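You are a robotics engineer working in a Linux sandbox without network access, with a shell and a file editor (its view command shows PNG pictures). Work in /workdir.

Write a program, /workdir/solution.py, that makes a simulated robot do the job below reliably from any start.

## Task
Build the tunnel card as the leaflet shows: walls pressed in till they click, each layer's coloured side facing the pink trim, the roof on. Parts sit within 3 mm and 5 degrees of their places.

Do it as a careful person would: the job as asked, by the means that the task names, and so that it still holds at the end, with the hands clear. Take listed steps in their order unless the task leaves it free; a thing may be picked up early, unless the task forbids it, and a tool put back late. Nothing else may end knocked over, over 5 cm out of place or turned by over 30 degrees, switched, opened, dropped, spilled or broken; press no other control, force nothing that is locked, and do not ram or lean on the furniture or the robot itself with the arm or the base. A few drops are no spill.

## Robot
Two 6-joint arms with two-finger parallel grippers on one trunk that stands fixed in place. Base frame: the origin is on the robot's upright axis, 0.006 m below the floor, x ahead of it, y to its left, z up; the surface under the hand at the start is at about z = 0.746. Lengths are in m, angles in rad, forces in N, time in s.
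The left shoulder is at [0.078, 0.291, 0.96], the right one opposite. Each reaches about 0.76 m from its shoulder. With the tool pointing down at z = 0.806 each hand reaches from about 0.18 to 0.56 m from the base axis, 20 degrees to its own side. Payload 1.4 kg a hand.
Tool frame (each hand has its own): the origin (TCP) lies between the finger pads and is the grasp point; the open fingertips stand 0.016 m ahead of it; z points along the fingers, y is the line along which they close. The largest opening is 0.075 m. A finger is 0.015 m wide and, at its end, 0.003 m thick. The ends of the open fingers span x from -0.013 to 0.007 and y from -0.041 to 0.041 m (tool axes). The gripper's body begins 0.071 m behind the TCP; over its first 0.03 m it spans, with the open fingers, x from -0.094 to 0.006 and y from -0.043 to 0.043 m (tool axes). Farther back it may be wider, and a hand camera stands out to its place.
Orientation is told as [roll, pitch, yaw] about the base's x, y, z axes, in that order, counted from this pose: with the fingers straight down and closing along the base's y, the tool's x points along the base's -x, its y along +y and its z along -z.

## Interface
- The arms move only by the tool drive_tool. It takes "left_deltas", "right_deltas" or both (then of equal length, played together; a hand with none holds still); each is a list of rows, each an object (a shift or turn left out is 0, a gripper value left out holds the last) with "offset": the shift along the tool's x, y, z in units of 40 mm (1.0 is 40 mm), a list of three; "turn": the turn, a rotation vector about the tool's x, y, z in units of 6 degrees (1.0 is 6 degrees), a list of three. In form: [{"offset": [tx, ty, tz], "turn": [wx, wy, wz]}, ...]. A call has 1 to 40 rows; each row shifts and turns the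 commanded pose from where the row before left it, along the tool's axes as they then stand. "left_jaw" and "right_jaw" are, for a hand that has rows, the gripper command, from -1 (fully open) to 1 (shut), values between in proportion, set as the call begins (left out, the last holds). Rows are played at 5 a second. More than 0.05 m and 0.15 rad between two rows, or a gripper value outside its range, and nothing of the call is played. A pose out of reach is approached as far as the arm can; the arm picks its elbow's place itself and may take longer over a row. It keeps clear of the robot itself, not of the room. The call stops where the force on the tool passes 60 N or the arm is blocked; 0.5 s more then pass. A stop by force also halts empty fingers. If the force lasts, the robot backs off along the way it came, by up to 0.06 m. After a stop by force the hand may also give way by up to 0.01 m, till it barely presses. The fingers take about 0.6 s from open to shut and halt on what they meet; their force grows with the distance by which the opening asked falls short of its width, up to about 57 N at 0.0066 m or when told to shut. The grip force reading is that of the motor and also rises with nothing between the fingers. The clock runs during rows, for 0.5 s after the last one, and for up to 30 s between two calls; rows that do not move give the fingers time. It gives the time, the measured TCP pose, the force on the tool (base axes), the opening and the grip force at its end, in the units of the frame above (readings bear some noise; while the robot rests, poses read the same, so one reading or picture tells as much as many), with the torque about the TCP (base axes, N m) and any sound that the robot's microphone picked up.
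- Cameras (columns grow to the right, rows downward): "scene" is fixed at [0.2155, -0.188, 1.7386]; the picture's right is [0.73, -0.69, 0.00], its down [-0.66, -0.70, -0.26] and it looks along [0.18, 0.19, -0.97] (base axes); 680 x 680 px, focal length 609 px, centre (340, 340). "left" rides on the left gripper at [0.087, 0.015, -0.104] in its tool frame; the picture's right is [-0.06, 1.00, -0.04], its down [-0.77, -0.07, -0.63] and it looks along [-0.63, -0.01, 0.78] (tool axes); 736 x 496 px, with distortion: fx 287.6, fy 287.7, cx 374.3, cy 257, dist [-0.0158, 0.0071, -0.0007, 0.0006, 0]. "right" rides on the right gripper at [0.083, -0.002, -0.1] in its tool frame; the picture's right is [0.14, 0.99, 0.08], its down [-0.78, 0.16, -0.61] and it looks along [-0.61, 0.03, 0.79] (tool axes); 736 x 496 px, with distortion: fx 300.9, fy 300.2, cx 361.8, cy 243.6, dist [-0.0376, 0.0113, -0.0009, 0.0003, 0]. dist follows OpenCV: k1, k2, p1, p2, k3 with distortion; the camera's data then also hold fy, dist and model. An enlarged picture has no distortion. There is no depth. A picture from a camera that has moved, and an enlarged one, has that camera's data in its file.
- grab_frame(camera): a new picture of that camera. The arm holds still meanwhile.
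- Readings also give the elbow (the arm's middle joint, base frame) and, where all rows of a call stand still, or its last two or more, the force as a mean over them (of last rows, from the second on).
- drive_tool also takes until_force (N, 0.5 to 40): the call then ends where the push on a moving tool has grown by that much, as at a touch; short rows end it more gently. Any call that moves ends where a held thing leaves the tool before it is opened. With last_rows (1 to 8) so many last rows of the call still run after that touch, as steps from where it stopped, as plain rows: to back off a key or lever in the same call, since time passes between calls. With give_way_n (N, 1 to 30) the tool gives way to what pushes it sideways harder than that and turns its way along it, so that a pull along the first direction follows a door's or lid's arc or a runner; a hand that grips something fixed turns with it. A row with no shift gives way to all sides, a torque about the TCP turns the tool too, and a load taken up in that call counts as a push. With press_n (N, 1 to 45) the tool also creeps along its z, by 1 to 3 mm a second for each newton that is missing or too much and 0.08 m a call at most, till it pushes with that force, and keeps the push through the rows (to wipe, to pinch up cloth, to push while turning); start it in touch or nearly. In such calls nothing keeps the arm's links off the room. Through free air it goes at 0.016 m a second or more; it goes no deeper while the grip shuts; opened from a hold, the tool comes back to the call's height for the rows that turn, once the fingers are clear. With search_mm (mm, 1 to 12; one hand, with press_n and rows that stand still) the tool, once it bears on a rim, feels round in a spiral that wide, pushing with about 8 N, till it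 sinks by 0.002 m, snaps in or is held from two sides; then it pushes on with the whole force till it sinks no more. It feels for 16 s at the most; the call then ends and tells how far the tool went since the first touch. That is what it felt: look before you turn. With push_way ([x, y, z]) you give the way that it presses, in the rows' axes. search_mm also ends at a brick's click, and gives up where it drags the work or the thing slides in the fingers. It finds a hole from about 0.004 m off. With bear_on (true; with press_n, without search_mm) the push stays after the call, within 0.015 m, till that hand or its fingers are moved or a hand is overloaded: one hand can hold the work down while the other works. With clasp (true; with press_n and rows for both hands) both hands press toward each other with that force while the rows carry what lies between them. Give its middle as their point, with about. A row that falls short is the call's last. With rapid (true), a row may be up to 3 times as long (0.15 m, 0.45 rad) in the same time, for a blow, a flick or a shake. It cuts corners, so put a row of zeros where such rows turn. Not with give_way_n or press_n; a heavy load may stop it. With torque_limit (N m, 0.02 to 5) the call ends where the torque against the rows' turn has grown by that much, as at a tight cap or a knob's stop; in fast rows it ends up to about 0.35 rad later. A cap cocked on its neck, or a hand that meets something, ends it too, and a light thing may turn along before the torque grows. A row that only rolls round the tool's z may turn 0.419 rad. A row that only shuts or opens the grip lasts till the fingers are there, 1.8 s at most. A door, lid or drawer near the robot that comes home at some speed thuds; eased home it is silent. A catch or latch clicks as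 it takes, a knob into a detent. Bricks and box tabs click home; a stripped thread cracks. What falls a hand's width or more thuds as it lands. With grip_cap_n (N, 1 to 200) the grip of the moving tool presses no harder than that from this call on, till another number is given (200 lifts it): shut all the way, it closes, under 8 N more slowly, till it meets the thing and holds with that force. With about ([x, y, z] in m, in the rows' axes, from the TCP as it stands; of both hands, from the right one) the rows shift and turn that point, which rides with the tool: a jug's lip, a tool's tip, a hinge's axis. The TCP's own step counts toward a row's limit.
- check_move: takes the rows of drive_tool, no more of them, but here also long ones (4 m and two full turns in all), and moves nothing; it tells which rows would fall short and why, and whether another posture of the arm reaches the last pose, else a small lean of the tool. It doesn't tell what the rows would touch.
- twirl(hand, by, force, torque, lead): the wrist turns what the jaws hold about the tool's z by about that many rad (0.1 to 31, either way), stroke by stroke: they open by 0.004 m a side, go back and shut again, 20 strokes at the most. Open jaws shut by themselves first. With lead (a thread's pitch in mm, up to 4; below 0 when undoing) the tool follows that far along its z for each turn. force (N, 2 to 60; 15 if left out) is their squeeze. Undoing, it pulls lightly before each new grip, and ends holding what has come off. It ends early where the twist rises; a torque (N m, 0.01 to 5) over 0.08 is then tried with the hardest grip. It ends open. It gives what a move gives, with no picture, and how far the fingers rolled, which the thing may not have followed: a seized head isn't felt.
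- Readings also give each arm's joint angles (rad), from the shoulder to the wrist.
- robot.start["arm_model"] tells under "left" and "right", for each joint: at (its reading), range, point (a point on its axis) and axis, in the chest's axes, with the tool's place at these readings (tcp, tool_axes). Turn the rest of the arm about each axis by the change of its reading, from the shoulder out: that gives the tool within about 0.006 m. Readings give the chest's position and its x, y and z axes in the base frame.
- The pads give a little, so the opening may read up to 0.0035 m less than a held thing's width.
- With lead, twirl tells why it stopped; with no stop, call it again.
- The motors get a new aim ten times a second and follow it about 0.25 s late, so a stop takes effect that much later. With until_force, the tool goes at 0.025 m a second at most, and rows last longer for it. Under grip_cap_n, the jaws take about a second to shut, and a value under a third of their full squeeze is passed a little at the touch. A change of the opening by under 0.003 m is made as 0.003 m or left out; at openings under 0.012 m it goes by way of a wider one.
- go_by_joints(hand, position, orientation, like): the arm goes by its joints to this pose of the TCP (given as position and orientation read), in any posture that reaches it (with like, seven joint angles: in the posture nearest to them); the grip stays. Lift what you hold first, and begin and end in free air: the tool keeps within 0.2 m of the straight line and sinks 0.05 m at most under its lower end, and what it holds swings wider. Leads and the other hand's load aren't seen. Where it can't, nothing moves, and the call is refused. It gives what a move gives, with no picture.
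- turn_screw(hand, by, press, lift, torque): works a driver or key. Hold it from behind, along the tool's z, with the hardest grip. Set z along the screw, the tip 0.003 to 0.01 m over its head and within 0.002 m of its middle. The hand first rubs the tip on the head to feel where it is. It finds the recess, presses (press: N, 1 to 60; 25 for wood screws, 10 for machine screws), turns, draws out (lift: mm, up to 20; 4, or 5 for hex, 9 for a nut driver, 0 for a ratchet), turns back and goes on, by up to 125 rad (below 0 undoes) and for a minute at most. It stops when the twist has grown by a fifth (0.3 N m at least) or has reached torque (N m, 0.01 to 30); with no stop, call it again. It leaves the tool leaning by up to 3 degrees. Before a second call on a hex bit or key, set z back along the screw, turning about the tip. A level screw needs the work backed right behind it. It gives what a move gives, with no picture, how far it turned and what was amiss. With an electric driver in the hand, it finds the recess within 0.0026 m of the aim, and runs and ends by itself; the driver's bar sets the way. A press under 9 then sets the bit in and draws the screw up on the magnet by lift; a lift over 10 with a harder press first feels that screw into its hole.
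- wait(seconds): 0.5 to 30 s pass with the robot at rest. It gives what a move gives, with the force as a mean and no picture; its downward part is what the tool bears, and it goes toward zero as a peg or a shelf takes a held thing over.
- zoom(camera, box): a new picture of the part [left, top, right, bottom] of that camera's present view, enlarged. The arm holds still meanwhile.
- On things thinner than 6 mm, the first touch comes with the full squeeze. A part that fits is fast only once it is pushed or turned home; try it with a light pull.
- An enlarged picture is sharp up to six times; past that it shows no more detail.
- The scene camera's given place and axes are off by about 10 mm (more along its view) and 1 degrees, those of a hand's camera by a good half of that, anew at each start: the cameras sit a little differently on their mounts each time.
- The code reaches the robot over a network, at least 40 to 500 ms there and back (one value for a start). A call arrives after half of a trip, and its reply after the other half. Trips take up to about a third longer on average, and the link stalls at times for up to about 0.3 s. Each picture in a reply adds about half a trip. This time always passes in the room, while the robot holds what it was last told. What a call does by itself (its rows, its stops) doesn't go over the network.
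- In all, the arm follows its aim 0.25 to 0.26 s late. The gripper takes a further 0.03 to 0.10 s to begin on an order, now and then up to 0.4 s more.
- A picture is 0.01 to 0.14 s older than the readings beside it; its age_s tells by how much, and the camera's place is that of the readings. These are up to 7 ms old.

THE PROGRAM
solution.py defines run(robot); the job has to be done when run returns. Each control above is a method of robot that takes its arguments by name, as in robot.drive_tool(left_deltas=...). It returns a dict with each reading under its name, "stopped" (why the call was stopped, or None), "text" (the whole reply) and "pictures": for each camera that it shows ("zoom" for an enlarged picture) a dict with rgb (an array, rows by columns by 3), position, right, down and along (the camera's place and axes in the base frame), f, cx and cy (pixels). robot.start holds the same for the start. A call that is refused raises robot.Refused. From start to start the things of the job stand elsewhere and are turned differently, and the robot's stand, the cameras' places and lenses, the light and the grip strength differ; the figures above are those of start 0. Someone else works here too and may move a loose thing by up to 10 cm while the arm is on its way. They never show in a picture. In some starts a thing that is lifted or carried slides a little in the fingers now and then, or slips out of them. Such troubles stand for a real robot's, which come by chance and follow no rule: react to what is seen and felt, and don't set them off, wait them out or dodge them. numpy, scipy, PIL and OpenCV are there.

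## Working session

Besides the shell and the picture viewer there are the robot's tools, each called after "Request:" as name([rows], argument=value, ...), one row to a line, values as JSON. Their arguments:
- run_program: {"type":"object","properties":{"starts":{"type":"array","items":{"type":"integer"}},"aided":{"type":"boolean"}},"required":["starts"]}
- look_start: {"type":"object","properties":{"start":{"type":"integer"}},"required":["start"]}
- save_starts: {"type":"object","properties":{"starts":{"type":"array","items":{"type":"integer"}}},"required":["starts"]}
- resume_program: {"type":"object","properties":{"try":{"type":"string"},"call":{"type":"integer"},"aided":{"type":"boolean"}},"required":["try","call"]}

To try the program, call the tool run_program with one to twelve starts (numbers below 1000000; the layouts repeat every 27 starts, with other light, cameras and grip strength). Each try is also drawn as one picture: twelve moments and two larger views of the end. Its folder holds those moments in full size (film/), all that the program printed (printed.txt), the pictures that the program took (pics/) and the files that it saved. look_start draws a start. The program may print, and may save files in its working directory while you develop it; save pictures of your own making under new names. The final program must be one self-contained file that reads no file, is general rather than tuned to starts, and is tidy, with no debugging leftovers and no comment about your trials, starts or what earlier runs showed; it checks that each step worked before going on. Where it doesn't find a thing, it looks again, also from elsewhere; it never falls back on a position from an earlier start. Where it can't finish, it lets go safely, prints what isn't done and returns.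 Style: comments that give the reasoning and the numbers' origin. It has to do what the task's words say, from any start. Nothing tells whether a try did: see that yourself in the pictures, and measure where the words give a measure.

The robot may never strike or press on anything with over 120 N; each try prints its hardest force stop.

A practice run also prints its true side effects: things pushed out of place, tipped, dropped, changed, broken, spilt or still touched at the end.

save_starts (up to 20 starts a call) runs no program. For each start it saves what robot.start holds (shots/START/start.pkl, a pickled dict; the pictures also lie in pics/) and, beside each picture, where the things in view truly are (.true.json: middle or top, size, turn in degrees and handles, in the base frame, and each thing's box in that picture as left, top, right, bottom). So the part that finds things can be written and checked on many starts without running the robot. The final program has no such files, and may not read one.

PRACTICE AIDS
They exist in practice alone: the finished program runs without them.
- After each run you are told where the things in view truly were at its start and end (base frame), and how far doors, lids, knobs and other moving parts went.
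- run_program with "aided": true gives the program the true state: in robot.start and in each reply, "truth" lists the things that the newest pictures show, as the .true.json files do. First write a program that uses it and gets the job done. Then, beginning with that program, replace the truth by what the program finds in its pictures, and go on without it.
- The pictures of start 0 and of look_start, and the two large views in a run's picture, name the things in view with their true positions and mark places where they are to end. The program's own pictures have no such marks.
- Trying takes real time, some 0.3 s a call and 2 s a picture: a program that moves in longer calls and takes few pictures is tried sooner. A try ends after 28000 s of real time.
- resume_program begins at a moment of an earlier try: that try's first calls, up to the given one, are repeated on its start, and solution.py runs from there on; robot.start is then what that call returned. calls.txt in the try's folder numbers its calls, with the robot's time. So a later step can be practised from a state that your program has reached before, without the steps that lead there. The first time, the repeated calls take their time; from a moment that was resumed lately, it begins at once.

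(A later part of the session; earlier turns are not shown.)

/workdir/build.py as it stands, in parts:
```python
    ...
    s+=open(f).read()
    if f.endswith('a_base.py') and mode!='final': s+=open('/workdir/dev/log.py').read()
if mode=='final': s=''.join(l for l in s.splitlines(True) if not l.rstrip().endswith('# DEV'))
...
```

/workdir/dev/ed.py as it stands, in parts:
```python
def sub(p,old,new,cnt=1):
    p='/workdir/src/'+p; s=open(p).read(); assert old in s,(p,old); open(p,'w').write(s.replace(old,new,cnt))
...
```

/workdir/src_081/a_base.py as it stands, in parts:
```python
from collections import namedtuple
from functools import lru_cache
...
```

```bash
cd /workdir && cat src/f_cell.py
```

```text
class Cell:
    """The robot and what it knows of the board and the things on it."""

    def __init__(self, robot):
        self.robot, self.state = robot, robot.start
        self.random = np.random.default_rng(0)
        # Till it is seen, the board is taken to lie in the middle of both arms' reach.
        self.stand, self.scale = inverse(pose((460, 0, 750))), 0.96
        self.arms = [Arm(self, "left"), Arm(self, "right")]
        self.board = Body(np.eye(4), board_shape(), "board")
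        self.base = Body(np.eye(4), base_shape(), "base")
        self.parts, self.clicks = [], 0
        self.popped = False             # whether a wall has been heard to come unclicked
        self.drawn = False              # whether the board has been drawn nearer
        self.sightings = []             # (arm, joint readings, its camera's pose as seen)

    def note(self, reply):
        self.state = reply
        heard = reply["text"].partition("heard")[2]
        self.clicks += "snap" in heard or "click" in heard
        self.popped |= "pop" in heard
        for arm in self.arms:
            if arm.held:
                arm.held.T = arm.tool() @ arm.grip
        return reply

    def other(self, arm):
        return self.arms[arm is self.arms[0]]

    def bodies(self):
        return [self.board, self.base] + self.parts

    def built(self):
        return [part for part in self.parts if part.placed]

    def seat(self, part):
        """Where the part is to end. Layers and roof go in at the walls' tops, which may lean."""
        T = self.base.T @ part.place
        walls = [wall for wall in self.built() if wall.kind == "wall"]
        if part.kind == "wall" or len(walls) < 2:
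            return T
        left, right = (carry(inverse(self.base.T) @ wall.T, WALL_HEIGHT * UP) for wall in walls)
        x, y = (left + right)[:2] / 2 - (SLOT_X, 0)
        return stepped(T, (x, y, 0, 0, 0, (right[0] - left[0]) / (2 * SLOT_Y)))

    # ----- learning the arms' errors

    def calibrate(self):
        """Fit the board's place, the kit's size and both arms' errors to all sightings."""
        # How large each may be: the board lies level; the joints' zeros are off by degrees.
        arm_slack = [3, 3, 3, .006, .006, .006, .02, .02, .02, .05, .05, .05,
                     1e-6, .001, .001, .004, .004, 1e-6, 1, 1, 1, .005, .005, .005]
        slack = np.r_[0.05, 300, 300, 30, 0.002, 0.002, 0.3, arm_slack, arm_slack]
        noise = np.array([0.6, 0.6, 0.6, 0.003, 0.003, 0.003])
        for _ in range(2):
            J, misses = (np.array(x) / noise[:, None] for x in
                         zip(*(self.sighting_error(*s) for s in self.sightings)))
            level = Rotation.from_matrix(self.stand[:3, :3]).as_rotvec()[:2]
            now = np.r_[self.scale - 0.96, 0, 0, self.stand[2, 3] + 750, level, 0,
                        np.ravel([arm.errors for arm in self.arms])]
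            weight = np.ones(len(J))
            for _ in range(4):
                A, b = (J * weight[:, None, None]).reshape(-1, len(slack)), misses.ravel()
                step = np.linalg.solve(A.T @ J.reshape(A.shape) + np.diag(slack ** -2),
                                       A.T @ b - now / slack ** 2)
                weight = 1 / (1 + ((misses[..., 0] - J @ step) ** 2).mean(1) / 4)
            self.scale += step[0]
            self.stand = stepped(np.eye(4), step[1:7]) @ self.stand
            for arm, change in zip(self.arms, step[7:].reshape(2, 4, 6)):
                arm.errors += change

    def sighting_error(self, arm, q, camera):
        """How the modelled tool moves with each unknown, and how far it is from the seen one."""
        foot = arm.foot()
        T, pivots, axes, loads = arm.chain(q + arm.joint_errors(q))
        T, pivots, axes = stepped(foot @ T, arm.errors[3]), carry(foot, pivots), axes @ foot[:3, :3].T
        joints = np.r_[np.cross(axes, T[:3, 3] - pivots).T, axes.T]
        own = np.c_[motion(foot @ pose((60, 300 * arm.side, 960)), T[:3, 3]),
                    joints, joints * loads, motion(T, T[:3, 3])]
        J = np.c_[np.r_[-camera[:3, 3], 0, 0, 0], motion(np.eye(4), T[:3, 3]),
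                  own * (arm is self.arms[0]), own * (arm is self.arms[1])]
        step = step_between(T, scaled(camera, self.scale) @ inverse(arm.mount))
        return J, (step.reshape(2, 3) @ T[:3, :3].T).reshape(6, 1)

    def learn(self, arm, view):
        """Take in where a picture has shown the arm's camera to be."""
        q = arm.solve(arm.reading())[0]
        self.sightings = [s for s in self.sightings
                          if s[0] is not arm or np.abs(s[1] - q).max() > 0.05]
        self.sightings.append((arm, q, view.T))
        kept = self.other(arm).camera()
        self.calibrate()
        self.pin(arm, view.T)
        if self.other(arm).sighted():
            self.pin(self.other(arm), kept)

    def pin(self, arm, camera):
        arm.rest = np.zeros(6)
        seen = scaled(camera, self.scale) @ inverse(arm.mount)
        arm.rest = step_between(scaled(arm.tool(), self.scale), seen)

    # ----- pictures

    def photograph(self, camera, T, points=None):
        """A picture from a camera that is at T; enlarged, if it need only show these points."""
        if points is None:
            view = View(T, self.robot.grab_frame(camera=camera)["pictures"][camera])
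        else:
            whole = View(T, self.robot.start["pictures"][camera])
            uv = np.clip(whole.project(carry(inverse(T), points)), 0, whole.size)
            half = whole.size / 2 * np.clip(((np.ptp(uv, axis=0) + 20) / whole.size).max(), 0.2, 1)
            middle = np.clip((uv.min(0) + uv.max(0)) / 2, half, whole.size - half)
            box = [int(v) for v in (*(middle - half), *(middle + half))]
            view = View(T, self.robot.zoom(camera=camera, box=box)["pictures"]["zoom"])
        for arm in self.arms:
            view.cover(*arm.balls())
        return view

    def find_board(self, view, mm, degrees):
        """Place a camera whose pose is only roughly known. Gives the share of edges found."""
        start, results = view.T, [(0, view.T)]
        while len(results) < 7 and results[-1][0] < 0.8:
            view.T = start
            place_by_colour(view, self.bodies(), mm, degrees, self.random)
            view.expect(view.T, 20, 5)
            found = fit([view], self.bodies(), [self.board, self.base], [view], WIDE)
            results.append((found[self.board], view.T))
        found, view.T = best(results)
        return found

    def find_parts(self, view):
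        """The same for a picture that shows little of the board: by all that stands on it."""
        resting = [body for body in self.bodies() if all(body is not arm.held for arm in self.arms)]
        start, results = view.T, [(0, view.T)]
        while len(results) < 40 and results[-1][0] < 0.72:
            step = self.random.normal(size=6) * [1, 1, 1, .002, .002, .002] * min(len(results) / 3, 5)
            view.expect(stepped(start, step), 8, 1.5)
            results.append((fit([view], self.bodies(), resting, [view], WIDE)["all"], view.T))
        LOG('  by parts', np.sort([r[0] for r in results])[-8:])  # DEV
        found, view.T = best(results)
        return found

    def glance(self, arm):
        """A picture from a hand, with its camera placed by what is in it. A true fit finds over
        0.65 of the edges; one that is a grid square off, under 0.56."""
        view = self.photograph(arm.name, arm.camera())
        if arm.sighted():
            means = (lambda: fit([view], self.bodies(), [self.board], [view])[self.board],
                     lambda: self.find_board(view, 10, 2), lambda: self.find_parts(view))
        else:
            slack = ((25, 25, 15), 3) if self.sightings else ((45, 70, 20), (3, 3, 6))
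            means = (lambda: self.find_board(view, *slack),)
        for place in means:
            view.expect(arm.camera(), 2, 0.5)
            found = place()
            LOG('glance' if found > 0.62 else '  wide', arm.name, found, SIX(inverse(arm.camera()) @ view.T), self.scale)  # DEV
            if found > 0.62:
                view.sure = True
                self.learn(arm, view)
                return view
        view.T = arm.camera()
        return view

    def calibrate_mount(self, arm):
        """The camera's given place is some millimetres off; the fingers in its picture tell how."""
        view = View(np.eye(4), self.robot.grab_frame(camera=arm.name)["pictures"][arm.name])
        fingers = Body(np.eye(4), finger_shape(arm.opening()))
        fingers.expect(inverse(arm.mount), 6, 0.6)
        search(fingers, [view], [], self.random)
        found = fit([view], [], [fingers], [fingers], (4, 3, 2, 1.5))[fingers]
        LOG('mount', arm.name, found, step_between(fingers.expected, fingers.T) / [1, 1, 1, DEG, DEG, DEG])  # DEV
        if found > 0.75:
            arm.mount = inverse(fingers.T)
        return found > 0.75

    # ----- keeping clear

    def clearance(self, arm, T, opening=None, ignore=(), beside=None, grip=None):
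        """The least gap between the hand at T, with what it holds, and all else. The other arm,
        given as balls, is kept 15 mm farther off than things are."""
        centres, radii = arm.balls(T, opening)
        if grip is not None:
            part, G = grip
            hull = carry(T @ G, part.shape.hull)
            centres, radii = np.r_[centres, hull], np.r_[radii, np.zeros(len(hull))]
            ignore = (*ignore, part)
        x, z = centres[:, 0], centres[:, 2]
        # The leaflet stands at least 15 mm behind the board and leans back by over 25 degrees.
        gaps = [z - radii, (165 - x) * 0.9 + z * 0.42 - radii]
        for body in self.bodies():
            if body not in ignore:
                p, boxes = carry(inverse(body.T), centres)[:, None], body.shape.boxes
                outside = np.maximum(np.maximum(boxes[:, :3] - p, p - boxes[:, 3:]), 0)
                gaps.append(np.sqrt((outside ** 2).sum(2).min(1)) - radii)
        if beside is not None:
            gaps.append((cdist(centres, beside[0]) - beside[1]).min(1) - radii - 15)
        return np.min(gaps)

    def travel(self, arm, goal, opening=None):
        """Move to a pose by a way that is in reach and clear of everything."""
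        start, beside = arm.tool(), self.other(arm).balls()
        grip = (arm.held, arm.grip) if arm.held else None
        widths = [arm.opening()] + ([] if opening is None else [opening])

        def room(T):
            return min(self.clearance(arm, T, w, beside=beside, grip=grip) for w in widths)

        # Less than the gap asked for is kept only close to an end that itself has less.
        ends = [(T[:3, 3], room(T), arm.joints_for(T)[1]) for T in (start, goal)]

        def free(A, B, keep):
            for T in between(A, B, 10):
                need = min(keep, *(gap - 1 + keep / 100 * np.linalg.norm(T[:3, 3] - p)
                                   for p, gap, _ in ends))
                if arm.joints_for(T)[1] < min(4, *(e[2] - 1 for e in ends)) or room(T) < need:
                    return False
            return True

        for keep, way in self.ways(arm, start, goal):
            if all(free(A, B, keep) for A, B in zip([start] + way, way + [goal])):
                LOG('travel', arm.name, keep, len(way), goal[:3, 3])  # DEV
                arm.move(*way, goal, pace=18 if arm.held else 30, opening=opening)
                return arm.arrive()
        raise Trouble(f"no free way for the {arm.name} arm")

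    def ways(self, arm, start, goal):
        """The gap to keep and the poses to pass: none, then over the top, then ever wider
        detours. The wider gap allows for a part that slides down in the fingers."""
        for keep in (24, 12):
            yield keep, []
            for back, up in product((0, 40, 80), (0, 20, 45, 80, 120)):
                z = max(start[2, 3], goal[2, 3]) + up
                yield keep, [shifted(T, (-back, 0, z - T[2, 3])) for T in (start, goal)]
        q = (arm.joints_for(start)[0] + arm.joints_for(goal)[0]) / 2
        middle = scaled(arm.foot() @ arm.chain(q)[0], 1 / self.scale)
        for spread in np.linspace(0, 1, 150):
            a, b, c = self.random.normal((-30, 20 * arm.side, 50), 50, (3, 3)) * spread
            yield 12, [shifted(start, a * [0.4, 0.4, 1]), shifted(middle, 1.5 * b),
                       shifted(goal, c * [0.4, 0.4, 1])]
```

```bash
cd /workdir && cat src/d_vision.py; cat dev/log.py
```

```text
# ---------------------------------------------------------------------------------------------
# Seeing. The parts' edges are laid over the pictures and the poses of parts and cameras are
# adjusted till they agree. The board is the reference, so no reading of the arms enters.
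# ---------------------------------------------------------------------------------------------

WIDE, NARROW = (9, 6, 4, 2.5, 1.5), (4, 2.5, 1.5)       # how far (px) edges are sought, in turn


def best(results):
    return max(results, key=lambda result: result[0])


def rigid(y, z):
    """Lists, for each way in which a body bends, how far (mm) it takes a point along x."""
    return []


class Body:
    """Something with a pose on the board, and with what is expected of that pose."""

    def __init__(self, T, shape=None, name=""):
        self.shape, self.name = shape, name
        self.expect(T, 5, 3)

    def expect(self, T, mm, degrees, pivot=np.eye(4), bends=rigid):
        """Start from T, which may be off by so much along and about the body's own axes, or
        those of a pivot on it. The slack's columns are these six steps and the likely bends."""
        self.T = self.expected = T
        self.bends, self.bend = bends, np.zeros(len(bends(0, 0)))
        sizes = np.r_[np.broadcast_to(mm, 3), np.broadcast_to(degrees, 3) * DEG]
        self.slack = block_diag(motion(pivot, np.zeros(3)) * sizes, np.eye(len(self.bend)))

    def bending(self, points):
        return np.reshape(self.bends(*points.T[1:]), (len(self.bend), len(points))).T

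    def bent(self, points):
        return points + np.outer(self.bending(points) @ self.bend, (1, 0, 0))


class View(Body):
    """A picture, freed of its distortion, and its camera's pose (x right, y down, z ahead)."""

    def __init__(self, T, data):
        super().__init__(T)
        rgb, self.f = data["rgb"], np.array([data["f"], data.get("fy", data["f"])])
        self.centre = np.array([data["cx"], data["cy"]]) - 0.5      # counted from pixel middles
        self.size = np.array(rgb.shape[1::-1])
        self.usable = np.zeros(rgb.shape[:2], np.uint8)
        self.usable[4:-4, 4:-4] = 1
        if data.get("dist") is not None:
            K = np.diag([*self.f, 1.0])
            K[:2, 2] = self.centre
            u, v = cv2.initUndistortRectifyMap(K, np.array(data["dist"], float), None, K,
                                               tuple(self.size), cv2.CV_32F)
            rgb = cv2.remap(rgb, u, v, cv2.INTER_CUBIC, borderMode=cv2.BORDER_REPLICATE)
            self.usable &= cv2.remap(self.usable, u, v, cv2.INTER_NEAREST)
        self.rgb = cv2.GaussianBlur(rgb.astype(np.float32), (0, 0), 0.6)
        self.edge_maps, self.sure = {}, False       # sure: the board has been made out in it
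        self.src = data.get("src")  # DEV

    def project(self, p):
        return p[..., :2] / np.maximum(p[..., 2:], 5) * self.f + self.centre

    def pixel(self, uv):
        """Row and column; what lies outside falls on the rim, which is never usable."""
        uv = np.clip(uv + 0.5, 0, self.size - 1).astype(np.intp)
        return uv[..., 1], uv[..., 0]

    def cover(self, centres, radii):
        """Leave out where these balls are seen: the robot is in the way there."""
        centres = carry(inverse(self.T), centres)
        ahead = centres[:, 2] > radii + 15
        centres, radii = centres[ahead], radii[ahead]
        sizes = self.f[0] * (radii + 2) * np.linalg.norm(centres, axis=1) / centres[:, 2] ** 2
        for (u, v), size in zip(self.project(centres), sizes):
            cv2.circle(self.usable, (int(u), int(v)), int(size), 0, -1)

    def edge_map(self, blur):
        """For eight directions, how near each pixel is to a clear edge across that direction."""
        if blur not in self.edge_maps:
            smooth = cv2.GaussianBlur(self.rgb, (0, 0), 0.8)
            gx, gy = (cv2.Sobel(smooth, cv2.CV_32F, *d, scale=1 / 8) for d in ((1, 0), (0, 1)))
            a, b = (gx * gx - gy * gy).sum(2), (2 * gx * gy).sum(2)
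            power = np.hypot(a, b)
            layers = []
            for angle in np.arange(8) * np.pi / 4:
                along = np.maximum((a * np.cos(angle) + b * np.sin(angle)) / (power + 60), 0)
                near = cv2.dilate(np.float32(along ** 2 * self.usable), np.ones((blur | 1,) * 2))
                layers.append(cv2.GaussianBlur(near, (0, 0), blur / 2))
            layers = np.stack(layers, 2)
            self.edge_maps[blur] = (layers - 0.5 * layers.mean(2, keepdims=True)) \
                * self.usable[..., None]
        return self.edge_maps[blur]


def hidden(points, eye, bodies):
    """Which points (board axes) have one of the bodies between them and the eye."""
    ray = unit(eye - points)
    result = np.zeros(len(points), bool)
    for body in bodies:
        p = carry(inverse(body.T), points)[:, None]
        d = 1 / (ray @ body.T[:3, :3] + 1e-9)[:, None]
        a = (body.shape.boxes[:, :3] + 0.05 - p) * d
        b = (body.shape.boxes[:, 3:] - 0.05 - p) * d
        enter, leave = np.minimum(a, b).max(2), np.maximum(a, b).min(2)
        short = enter < np.linalg.norm(eye - points, axis=1)[:, None]
        result |= ((enter < leave) & (leave > 0) & short).any(1)
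    return result


def edge_points(body, view, bodies, gap=7):
    """Points every few pixels on the body's visible edges: place in the body's axes, the
    edge's normal in the picture, and the edge's number."""
    e = body.shape.edges
    M = inverse(view.T) @ body.T
    eye = inverse(M)[:3, 3]
    run = e[:, 3:6] - e[:, :3]
    length = np.linalg.norm(run, axis=1)
    # Points are laid densely in space and then thinned to even gaps in the picture.
    count = np.ceil(length / np.clip(length / 40, 0.6, 2.5)).astype(int)
    which = np.repeat(np.arange(len(e)), count)
    first = np.cumsum(count) - count
    dp = (run / count[:, None])[which]
    p = e[which, :3] + dp * (np.arange(len(which)) - first[which] + 0.5)[:, None]
    pc = carry(M, p)
    uv = view.project(pc)
    duv = view.project(carry(M, p + dp / 2)) - view.project(carry(M, p - dp / 2))
    pixels = np.minimum(np.linalg.norm(duv, axis=1), 50)
    gone = np.cumsum(pixels)
    gone -= (gone - pixels)[first][which]
    left = gone[first + count - 1][which] - gone
    gaps = gap * (1 + 1.5 * e[which, 12:].any(1))
    keep = np.floor((gone - left) / 2 / gaps) > np.floor(((gone - left) / 2 - pixels) / gaps)
    keep &= (np.minimum(gone - pixels / 2, left + pixels / 2) > 1.5) & (pc[:, 2] > 20)
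    keep &= view.usable[view.pixel(uv)] > 0
    p, uv, normal, which = p[keep], uv[keep], unit(duv[keep, ::-1] * [1, -1]), which[keep]
    sight = unit(eye - p)
    keep = np.maximum((sight * e[which, 6:9]).sum(1), (sight * e[which, 9:12]).sum(1)) > 0.03
    apart = view.project(carry(M, p + e[which, 13:] * [1, 0, 0])) - uv
    keep &= (e[which, 13] == 0) | (np.abs((apart * normal).sum(1)) > 2)
    keep[keep] = ~hidden(carry(body.T, p[keep]), view.T[:3, 3], bodies)
    return p[keep], normal[keep], which[keep]


def find_edges(view, uv, normal, line, reach):
    """How far along its normal the picture's edge lies from each point, and how clear it is."""
    s = np.arange(-reach - 4, reach + 4.1, 0.5)
    along = normal[:, ::-1] * [-1, 1]
    profile = 0
    for side in (-1.3, 0, 1.3):
        at = uv + along * side * (1 + line[:, None])
        at = np.float32(at[:, None] + normal[:, None] * s[:, None])
        profile += cv2.remap(view.rgb, at[..., 0], at[..., 1], cv2.INTER_CUBIC,
                             borderMode=cv2.BORDER_REPLICATE) / 3
    # An edge is a step in colour; a grid line is brighter than both its sides.
    step = np.linalg.norm(profile[:, 6:-2] - profile[:, 2:-6], axis=2) / 2
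    grey = profile.mean(2)
    ridge = 2 * (grey[:, 4:-4] - (grey[:, :-8] + grey[:, 8:]) / 2)
    ridge = np.where(np.abs(grey[:, :-8] - grey[:, 8:]) < 20, ridge, 0)
    strength, s = np.where(line[:, None] > 0, ridge, step), s[5:-5]
    before, here, after = strength[:, :-2], strength[:, 1:-1], strength[:, 2:]
    clear = np.maximum(here, 0) ** 2 / (here ** 2 + 8 ** 2)
    merit = (here >= before) * (here > after) * clear * np.maximum(here, 0) ** 0.3
    peak = np.arange(len(uv)), (merit * np.exp(-(s / reach) ** 2)).argmax(1)
    before, here, after = before[peak], here[peak], after[peak]
    shift = s[peak[1]] + 0.25 * (after - before) / np.maximum(2 * here - before - after, 1e-3)
    return shift, clear[peak] * (merit[peak] > 0)


def slopes(body, view, points):
    """Where these points lie in the picture, and how far (px) a step of the body or of the
    camera moves them across their edges."""
    p, normal = body.bent(points[0]), points[1]
    M = inverse(view.T) @ body.T
    pc = carry(M, p)
    g = normal * view.f / pc[:, 2:]
    g = np.c_[g, -(g * pc[:, :2]).sum(1) / pc[:, 2]]
    gb = g @ M[:3, :3]
    return (view.project(pc), np.c_[gb, np.cross(p, gb), gb[:, :1] * body.bending(p)],
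            -np.c_[g, np.cross(pc, g)])


def importance(by_body, slack):
    """Weights for edge points, larger for the few that alone fix some direction of the pose."""
    J = by_body @ slack
    leverage = (J @ np.linalg.inv(J.T @ J + 100 * np.eye(len(slack))) * J).sum(1)
    return 0.5 + 0.5 * leverage * len(J) / (leverage.sum() + 1e-9)


def fit(views, bodies, matched, free, reaches=(6, 4, 2.5, 1.5)):
    """Adjust the poses of the free bodies and views till the edges of the matched bodies lie
    on those in the pictures. Gives, for each matched body, the share of its edges found."""
    ends = np.cumsum([len(b.slack) for b in free])
    slot = {b: slice(end - len(b.slack), end) for b, end in zip(free, ends)}
    hold = block_diag(*(np.linalg.inv(b.slack @ b.slack.T) for b in free))
    for reach in reaches:
        groups = [(b, v, edge_points(b, v, bodies)) for b in matched for v in views]
        groups = [group for group in groups if len(group[2][0])]
        if not groups:
            return dict.fromkeys([*matched, "all"], 0.0)
        for _ in range(2):
            columns, own = [], {b: [b.slack[:0]] for b in matched}
            for body, view, points in groups:
                uv, by_body, by_view = slopes(body, view, points)
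                line = body.shape.edges[points[2], 12]
                rows = np.zeros((len(uv), len(hold)))
                for thing, change in ((body, by_body), (view, by_view)):
                    if thing in slot:
                        rows[:, slot[thing]] = change
                columns.append((rows, np.where(line, -1, matched.index(body)),
                                *find_edges(view, uv, points[1], line, reach)))
                own[body].append(by_body[line == 0])
            J, owner, shift, clear = map(np.concatenate, zip(*columns))
            back = np.concatenate([np.r_[step_between(b.T, b.expected), -b.bend] for b in free])
            step = np.zeros(len(hold))
            # Far-off matches lose their say. Neighbouring points err alike, so each one is
            # counted as good to a pixel only.
            for width in np.array([1, 0.7, 0.5, 0.4, 0.4]) * reach:
                weight = clear / (1 + ((shift - J @ step) / width) ** 2) ** 2
                step = np.linalg.solve(J.T @ (J * weight[:, None]) + hold,
                                       J.T @ (weight * shift) + hold @ back)
            for body in free:
                body.T = stepped(body.T, step[slot[body]][:6])
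                body.bend = body.bend + step[slot[body]][6:]
    found = (np.abs(shift - J @ step) < 1) & (clear > 0.3)
    shares = {"all": found[owner >= 0].sum() / ((owner >= 0).sum() + 20)}
    for i, body in enumerate(matched):
        weight = importance(np.vstack(own[body]), body.slack)
        shares[body] = weight @ found[owner == i] / (weight.sum() + 5)
    return shares


def colours(view):
    """Hue (degrees) and saturation (0 to 1) of each pixel."""
    hsv = cv2.cvtColor(cv2.GaussianBlur(view.rgb, (0, 0), 1) + 4, cv2.COLOR_RGB2HSV)
    return hsv[..., 0], hsv[..., 1]


def place_by_colour(view, bodies, mm, degrees, random):
    """A first rough pose of a camera that may be far off: try many poses of the board, keep
    those that lay its blue top and pink trim best on these colours, and narrow in on them."""
    hue, saturation = colours(view)
    blue = (np.abs(hue - 224) < 24) * np.clip((saturation - 0.17) / 0.1, 0, 1)
    pink = (np.abs((hue + 20) % 360 - 180) > 155) * np.clip((saturation - 0.25) / 0.15, 0, 1)
    maps = np.float32(np.dstack([2 * blue - 1, 2 * pink - 1]) * view.usable[..., None])
    x, y = (g.ravel() for g in np.meshgrid(np.arange(-175, 176, 17.5), np.arange(-385, 386, 17.5)))
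    on_board = (np.abs(x) < 150) & (np.abs(y) < 360)
    on_base = (np.abs(x - 2) < 42) & (np.abs(y) < 78)
    tops = np.r_[bodies[0].shape.boxes, bodies[1].shape.boxes]
    tops = np.c_[(tops[:, :2] + tops[:, 3:5]) / 2, tops[:, 5]]
    trim = [(-31, y, 12) for y in range(-63, 64, 7)]
    points = np.r_[np.c_[x, y, 12 * on_base], tops, trim]
    # The base, the holders and the trim are small but they alone fix the board's long axis.
    weight = np.r_[np.where(on_base, -3, 2 * on_board - 1), [-2] * len(tops), [3] * len(trim)]
    channel = np.r_[[0] * (len(x) + len(tops)), [1] * len(trim)]
    start, mean = inverse(view.T), np.zeros(6)
    spread = np.diag(np.r_[np.broadcast_to(mm, 3), np.broadcast_to(degrees, 3) * DEG] ** 2)
    for blur in (9, 7, 5, 4, 3, 3, 2, 2, 2, 1.5, 1.5, 1.5):
        seen = ~hidden(points, view.T[:3, 3], bodies)
        steps = random.multivariate_normal(mean, spread, 3000 if blur > 6 else 700)
        turns = start[:3, :3] @ Rotation.from_rotvec(steps[:, 3:]).as_matrix()
        p = points[seen] @ turns.transpose(0, 2, 1) + carry(start, steps[:, :3])[:, None]
        value = cv2.GaussianBlur(maps, (0, 0), blur)[(*view.pixel(view.project(p)),
                                                      channel[seen])]
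        good = steps[np.argsort(value @ weight[seen])[-40:]]
        spread = 1.5 * np.cov(good.T) + 0.2 * np.outer(good.mean(0) - mean, good.mean(0) - mean)
        mean = good.mean(0)
        view.T = inverse(stepped(start, mean))


def edge_scores(body, views, bodies, poses, blur, bends=np.zeros((1, 0)), most=140):
    """How well the body's edges, as now visible, would lie on edges at each of these poses."""
    total, count = np.zeros(len(poses)), 20
    for view in views:
        points = edge_points(body, view, bodies, gap=4)
        weight = np.cumsum(importance(slopes(body, view, points)[1], body.slack))
        chosen = np.searchsorted(weight, np.arange(0, len(weight) - 0.5, max(len(weight) / most, 1)))
        p, normal = points[0][chosen], points[1][chosen]
        way = np.rint(np.arctan2(normal[:, 1], normal[:, 0]) / np.pi * 8).astype(int) % 8
        M = np.float32(inverse(view.T) @ poses)
        at = np.float32(p) @ M[:, :3, :3].transpose(0, 2, 1) + M[:, None, :3, 3]
        if bends.size:
            at += np.float32(bends @ body.bending(p).T)[..., None] * M[:, None, :3, 0]
        total += view.edge_map(blur)[(*view.pixel(view.project(at)), way)].sum(1)
        count += len(p)
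    return total / count


def search(body, views, bodies, random, blurs=(8, 6, 4, 3, 2, 2)):
    """Move the body to where its edges fit best within its slack: for errors too large for fit."""
    mean, spread = np.zeros(len(body.slack)), body.slack @ body.slack.T
    body.T = body.expected
    for blur in blurs:
        steps = random.multivariate_normal(mean, spread, 1500)
        poses = np.tile(np.eye(4), (len(steps), 1, 1))
        poses[:, :3, :3] = Rotation.from_rotvec(steps[:, 3:6]).as_matrix()
        poses[:, :3, 3] = steps[:, :3]
        score = edge_scores(body, views, bodies, body.expected @ poses, blur, steps[:, 6:])
        score -= 0.002 * (np.linalg.solve(body.slack, steps.T) ** 2).sum(0)
        good = steps[np.argsort(score)[-40:]]
        mean, spread = good.mean(0), 1.7 * np.cov(good.T)
        body.T, body.bend = stepped(body.expected, good[-1, :6]), good[-1, 6:]


def locate(body, views, bodies, random, enough=0.8, searches=2):
    """Fit a body where it is expected; if that leaves edges unexplained, search round it for a
    clearly better fit."""
    results = [(fit(views, bodies, [body], [body], NARROW)[body], body.T, body.bend)]
    for blurs in [(3, 2, 2)] + [(6, 4, 3, 2, 2)] * (searches - 1):
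        if best(results)[0] < enough:
            search(body, views, bodies, random, blurs)
            found = fit(views, bodies, [body], [body], NARROW)[body]
            results.append((found - 0.01, body.T, body.bend))
    found, body.T, body.bend = best(results)
    LOG('  locate', body.name, np.array([r[0] for r in results]), SIX(body.T), SIX(inverse(body.expected) @ body.T))  # DEV
    return found


def hunt(body, views, bodies, starts, shifts):
    """Look for a body at each of these poses, moved by each of these shifts."""
    leads, results = [], []
    for T in starts:
        body.expect(T, 3, 3)
        poses = np.tile(T, (len(shifts), 1, 1))
        poses[:, :3, 3] += shifts
        score = edge_scores(body, views, bodies, poses, 3)
        leads.append((score.max(), poses[score.argmax()]))
    for score, T in sorted(leads, key=lambda lead: -lead[0])[:5]:
        body.expect(T, 3, 3)
        results.append((fit(views, bodies, [body], [body], NARROW)[body], body.T))
        LOG('  hunt', body.name, score, results[-1][0], SIX(body.T))  # DEV
    found, body.T = best(results)
    return found


def all_round(poses, radius, degrees):
    """Starts and shifts for a hunt on level ground round these poses."""
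    marks, fine = np.arange(-(radius // 50), radius // 50 + 1) * 50, np.arange(-24, 25, 3.0)
    return ([shifted(turned(T, yaw * DEG * UP), (x, y, 0))
             for T, x, y, yaw in product(poses, marks, marks, range(-degrees, degrees + 1, 6))],
            list(product(fine, fine, [0])))
import pickle, time, traceback
np.set_printoptions(precision=2, suppress=True, linewidth=250)
DEV = dict(calls=0, t=0.0, n=0)
def LOG(*a):
    with open('log.txt', 'a') as f:
        print('%d %.0fs' % (DEV['calls'], DEV['t']), *[round(float(x), 3) if isinstance(x, (float, np.floating)) else x for x in a], file=f)
def SIX(T): return step_between(np.eye(4), T) / [1, 1, 1, DEG, DEG, DEG]
def SNAP(tag, views, bodies):
    DEV['n'] += 1
    with open('snaps.pkl', 'ab') as f:
        pickle.dump(dict(tag=tag, call=DEV['calls'], views=[(v.T, [(v.src, np.packbits(v.usable))]) for v in views], bodies=[(b.name, b.T) for b in bodies]), f)
class Spy:
    def __init__(s, robot): s.r = robot; s.start = robot.start; s.Refused = robot.Refused
    def __getattr__(s, name):
        def call(**k):
            if 'cell' in DEV:
                with open('states.pkl', 'ab') as f: pickle.dump((DEV['calls'], STATE(DEV['cell'])), f)
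            DEV['calls'] += 1
            o = getattr(s.r, name)(**k)
            DEV['t'] = o.get('time', DEV['t'])
            for c, d in o.get('pictures', {}).items(): d['src'] = '%03d_%s' % (DEV['calls'], c)
            if name not in ('zoom', 'grab_frame'):
                extra = [l for l in o['text'].split('\n') if not l.startswith(('time', 'left_', 'right_', 'chest', 'left joints', 'right joints'))]
                if extra or o['stopped']: LOG('  TEXT', extra, o['stopped'])
            with open('calls.pkl', 'ab') as f: pickle.dump((DEV['calls'], name, k, {a: b for a, b in o.items() if a != 'pictures'}), f)
            return o
        return call
def GR(G): return '(%.0f %.0f %.0f|t%.0f to%.0f%s)' % (*G[:3, 3], np.degrees(np.arccos(np.clip(-G[2, 2], -1, 1))), np.degrees(np.arctan2(-G[1, 0], -G[0, 0])), ' flip' if G[2, 0] > 0.01 else '')
def STATE(cell):
    return dict(stand=cell.stand, scale=cell.scale, base=cell.base.T, sight=[(a.name, q, T) for a, q, T in cell.sightings],
                arms=[dict({k: getattr(a, k) for k in ('mount', 'command', 'errors', 'rest', 'grip')}, held=a.held and a.held.name) for a in cell.arms],
                parts=[(p.kind, p.name, p.T, p.place, p.placed, p.clicked, p.arm and p.arm.name, p.grasp and tuple(p.grasp)) for p in cell.parts])
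def RESTORE(cell, s):
    cell.stand, cell.scale, cell.base.T = s['stand'], s['scale'], s['base']; cell.parts = []
    cell.sightings = [(cell.arms[a == 'right'], q, T) for a, q, T in s['sight']]
    for kind, name, T, place, placed, *more in s['parts']:
        p = Part(kind, name, (0, 0, 0), place[:3, 3]); p.T, p.placed = T, placed; cell.parts.append(p)
        if more: p.clicked, p.arm = more[0], more[1] and cell.arms[more[1] == 'right']
        p.grasp = Grasp(*more[2]) if len(more) > 2 and more[2] else p.grasps[6] if kind == 'wall' else None
        if kind == 'layer': p.shape, p.colour = [(layer_shape(l[1]), l[2]) for l in LAYERS if l[0] in name][0]
    for a, d in zip(cell.arms, s['arms']):
        vars(a).update(d); a.held = next((p for p in cell.parts if p.name == d['held']), None)
        if a.held: a.held.arm = a
        for p in cell.parts:
            if p.arm is a and d.get('grasp') and not p.placed: p.grasp = Grasp(*d['grasp'])
```

```bash
cd /workdir/dev && cat > e.py <<'E'
from ed import *
sub('a_base.py','from collections import namedtuple','''"""Builds the tunnel card: both walls pressed into the base till they click, the five layers slid
down their grooves with the coloured side towards the pink trim, and the roof set on top.

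The parts have about half a millimetre of play, while the arms' readings are off by millimetres
and degrees. So everything is measured in pictures from the hands' cameras, against the board's
grid: one hand carries a part while the other watches it go in. Each step is checked by sight,
feel or sound, and after a mishap the part is looked for again and the step is repeated.
"""
from collections import namedtuple''')
E
python3 e.py; cd ..; python3 build.py final && grep -n -E "DEV|LOG|SNAP|SIX|traceback" solution.py; awk 'length>100' solution.py | wc -l; wc solution.py
```

```text
18
 1815 11831 87362 solution.py
```

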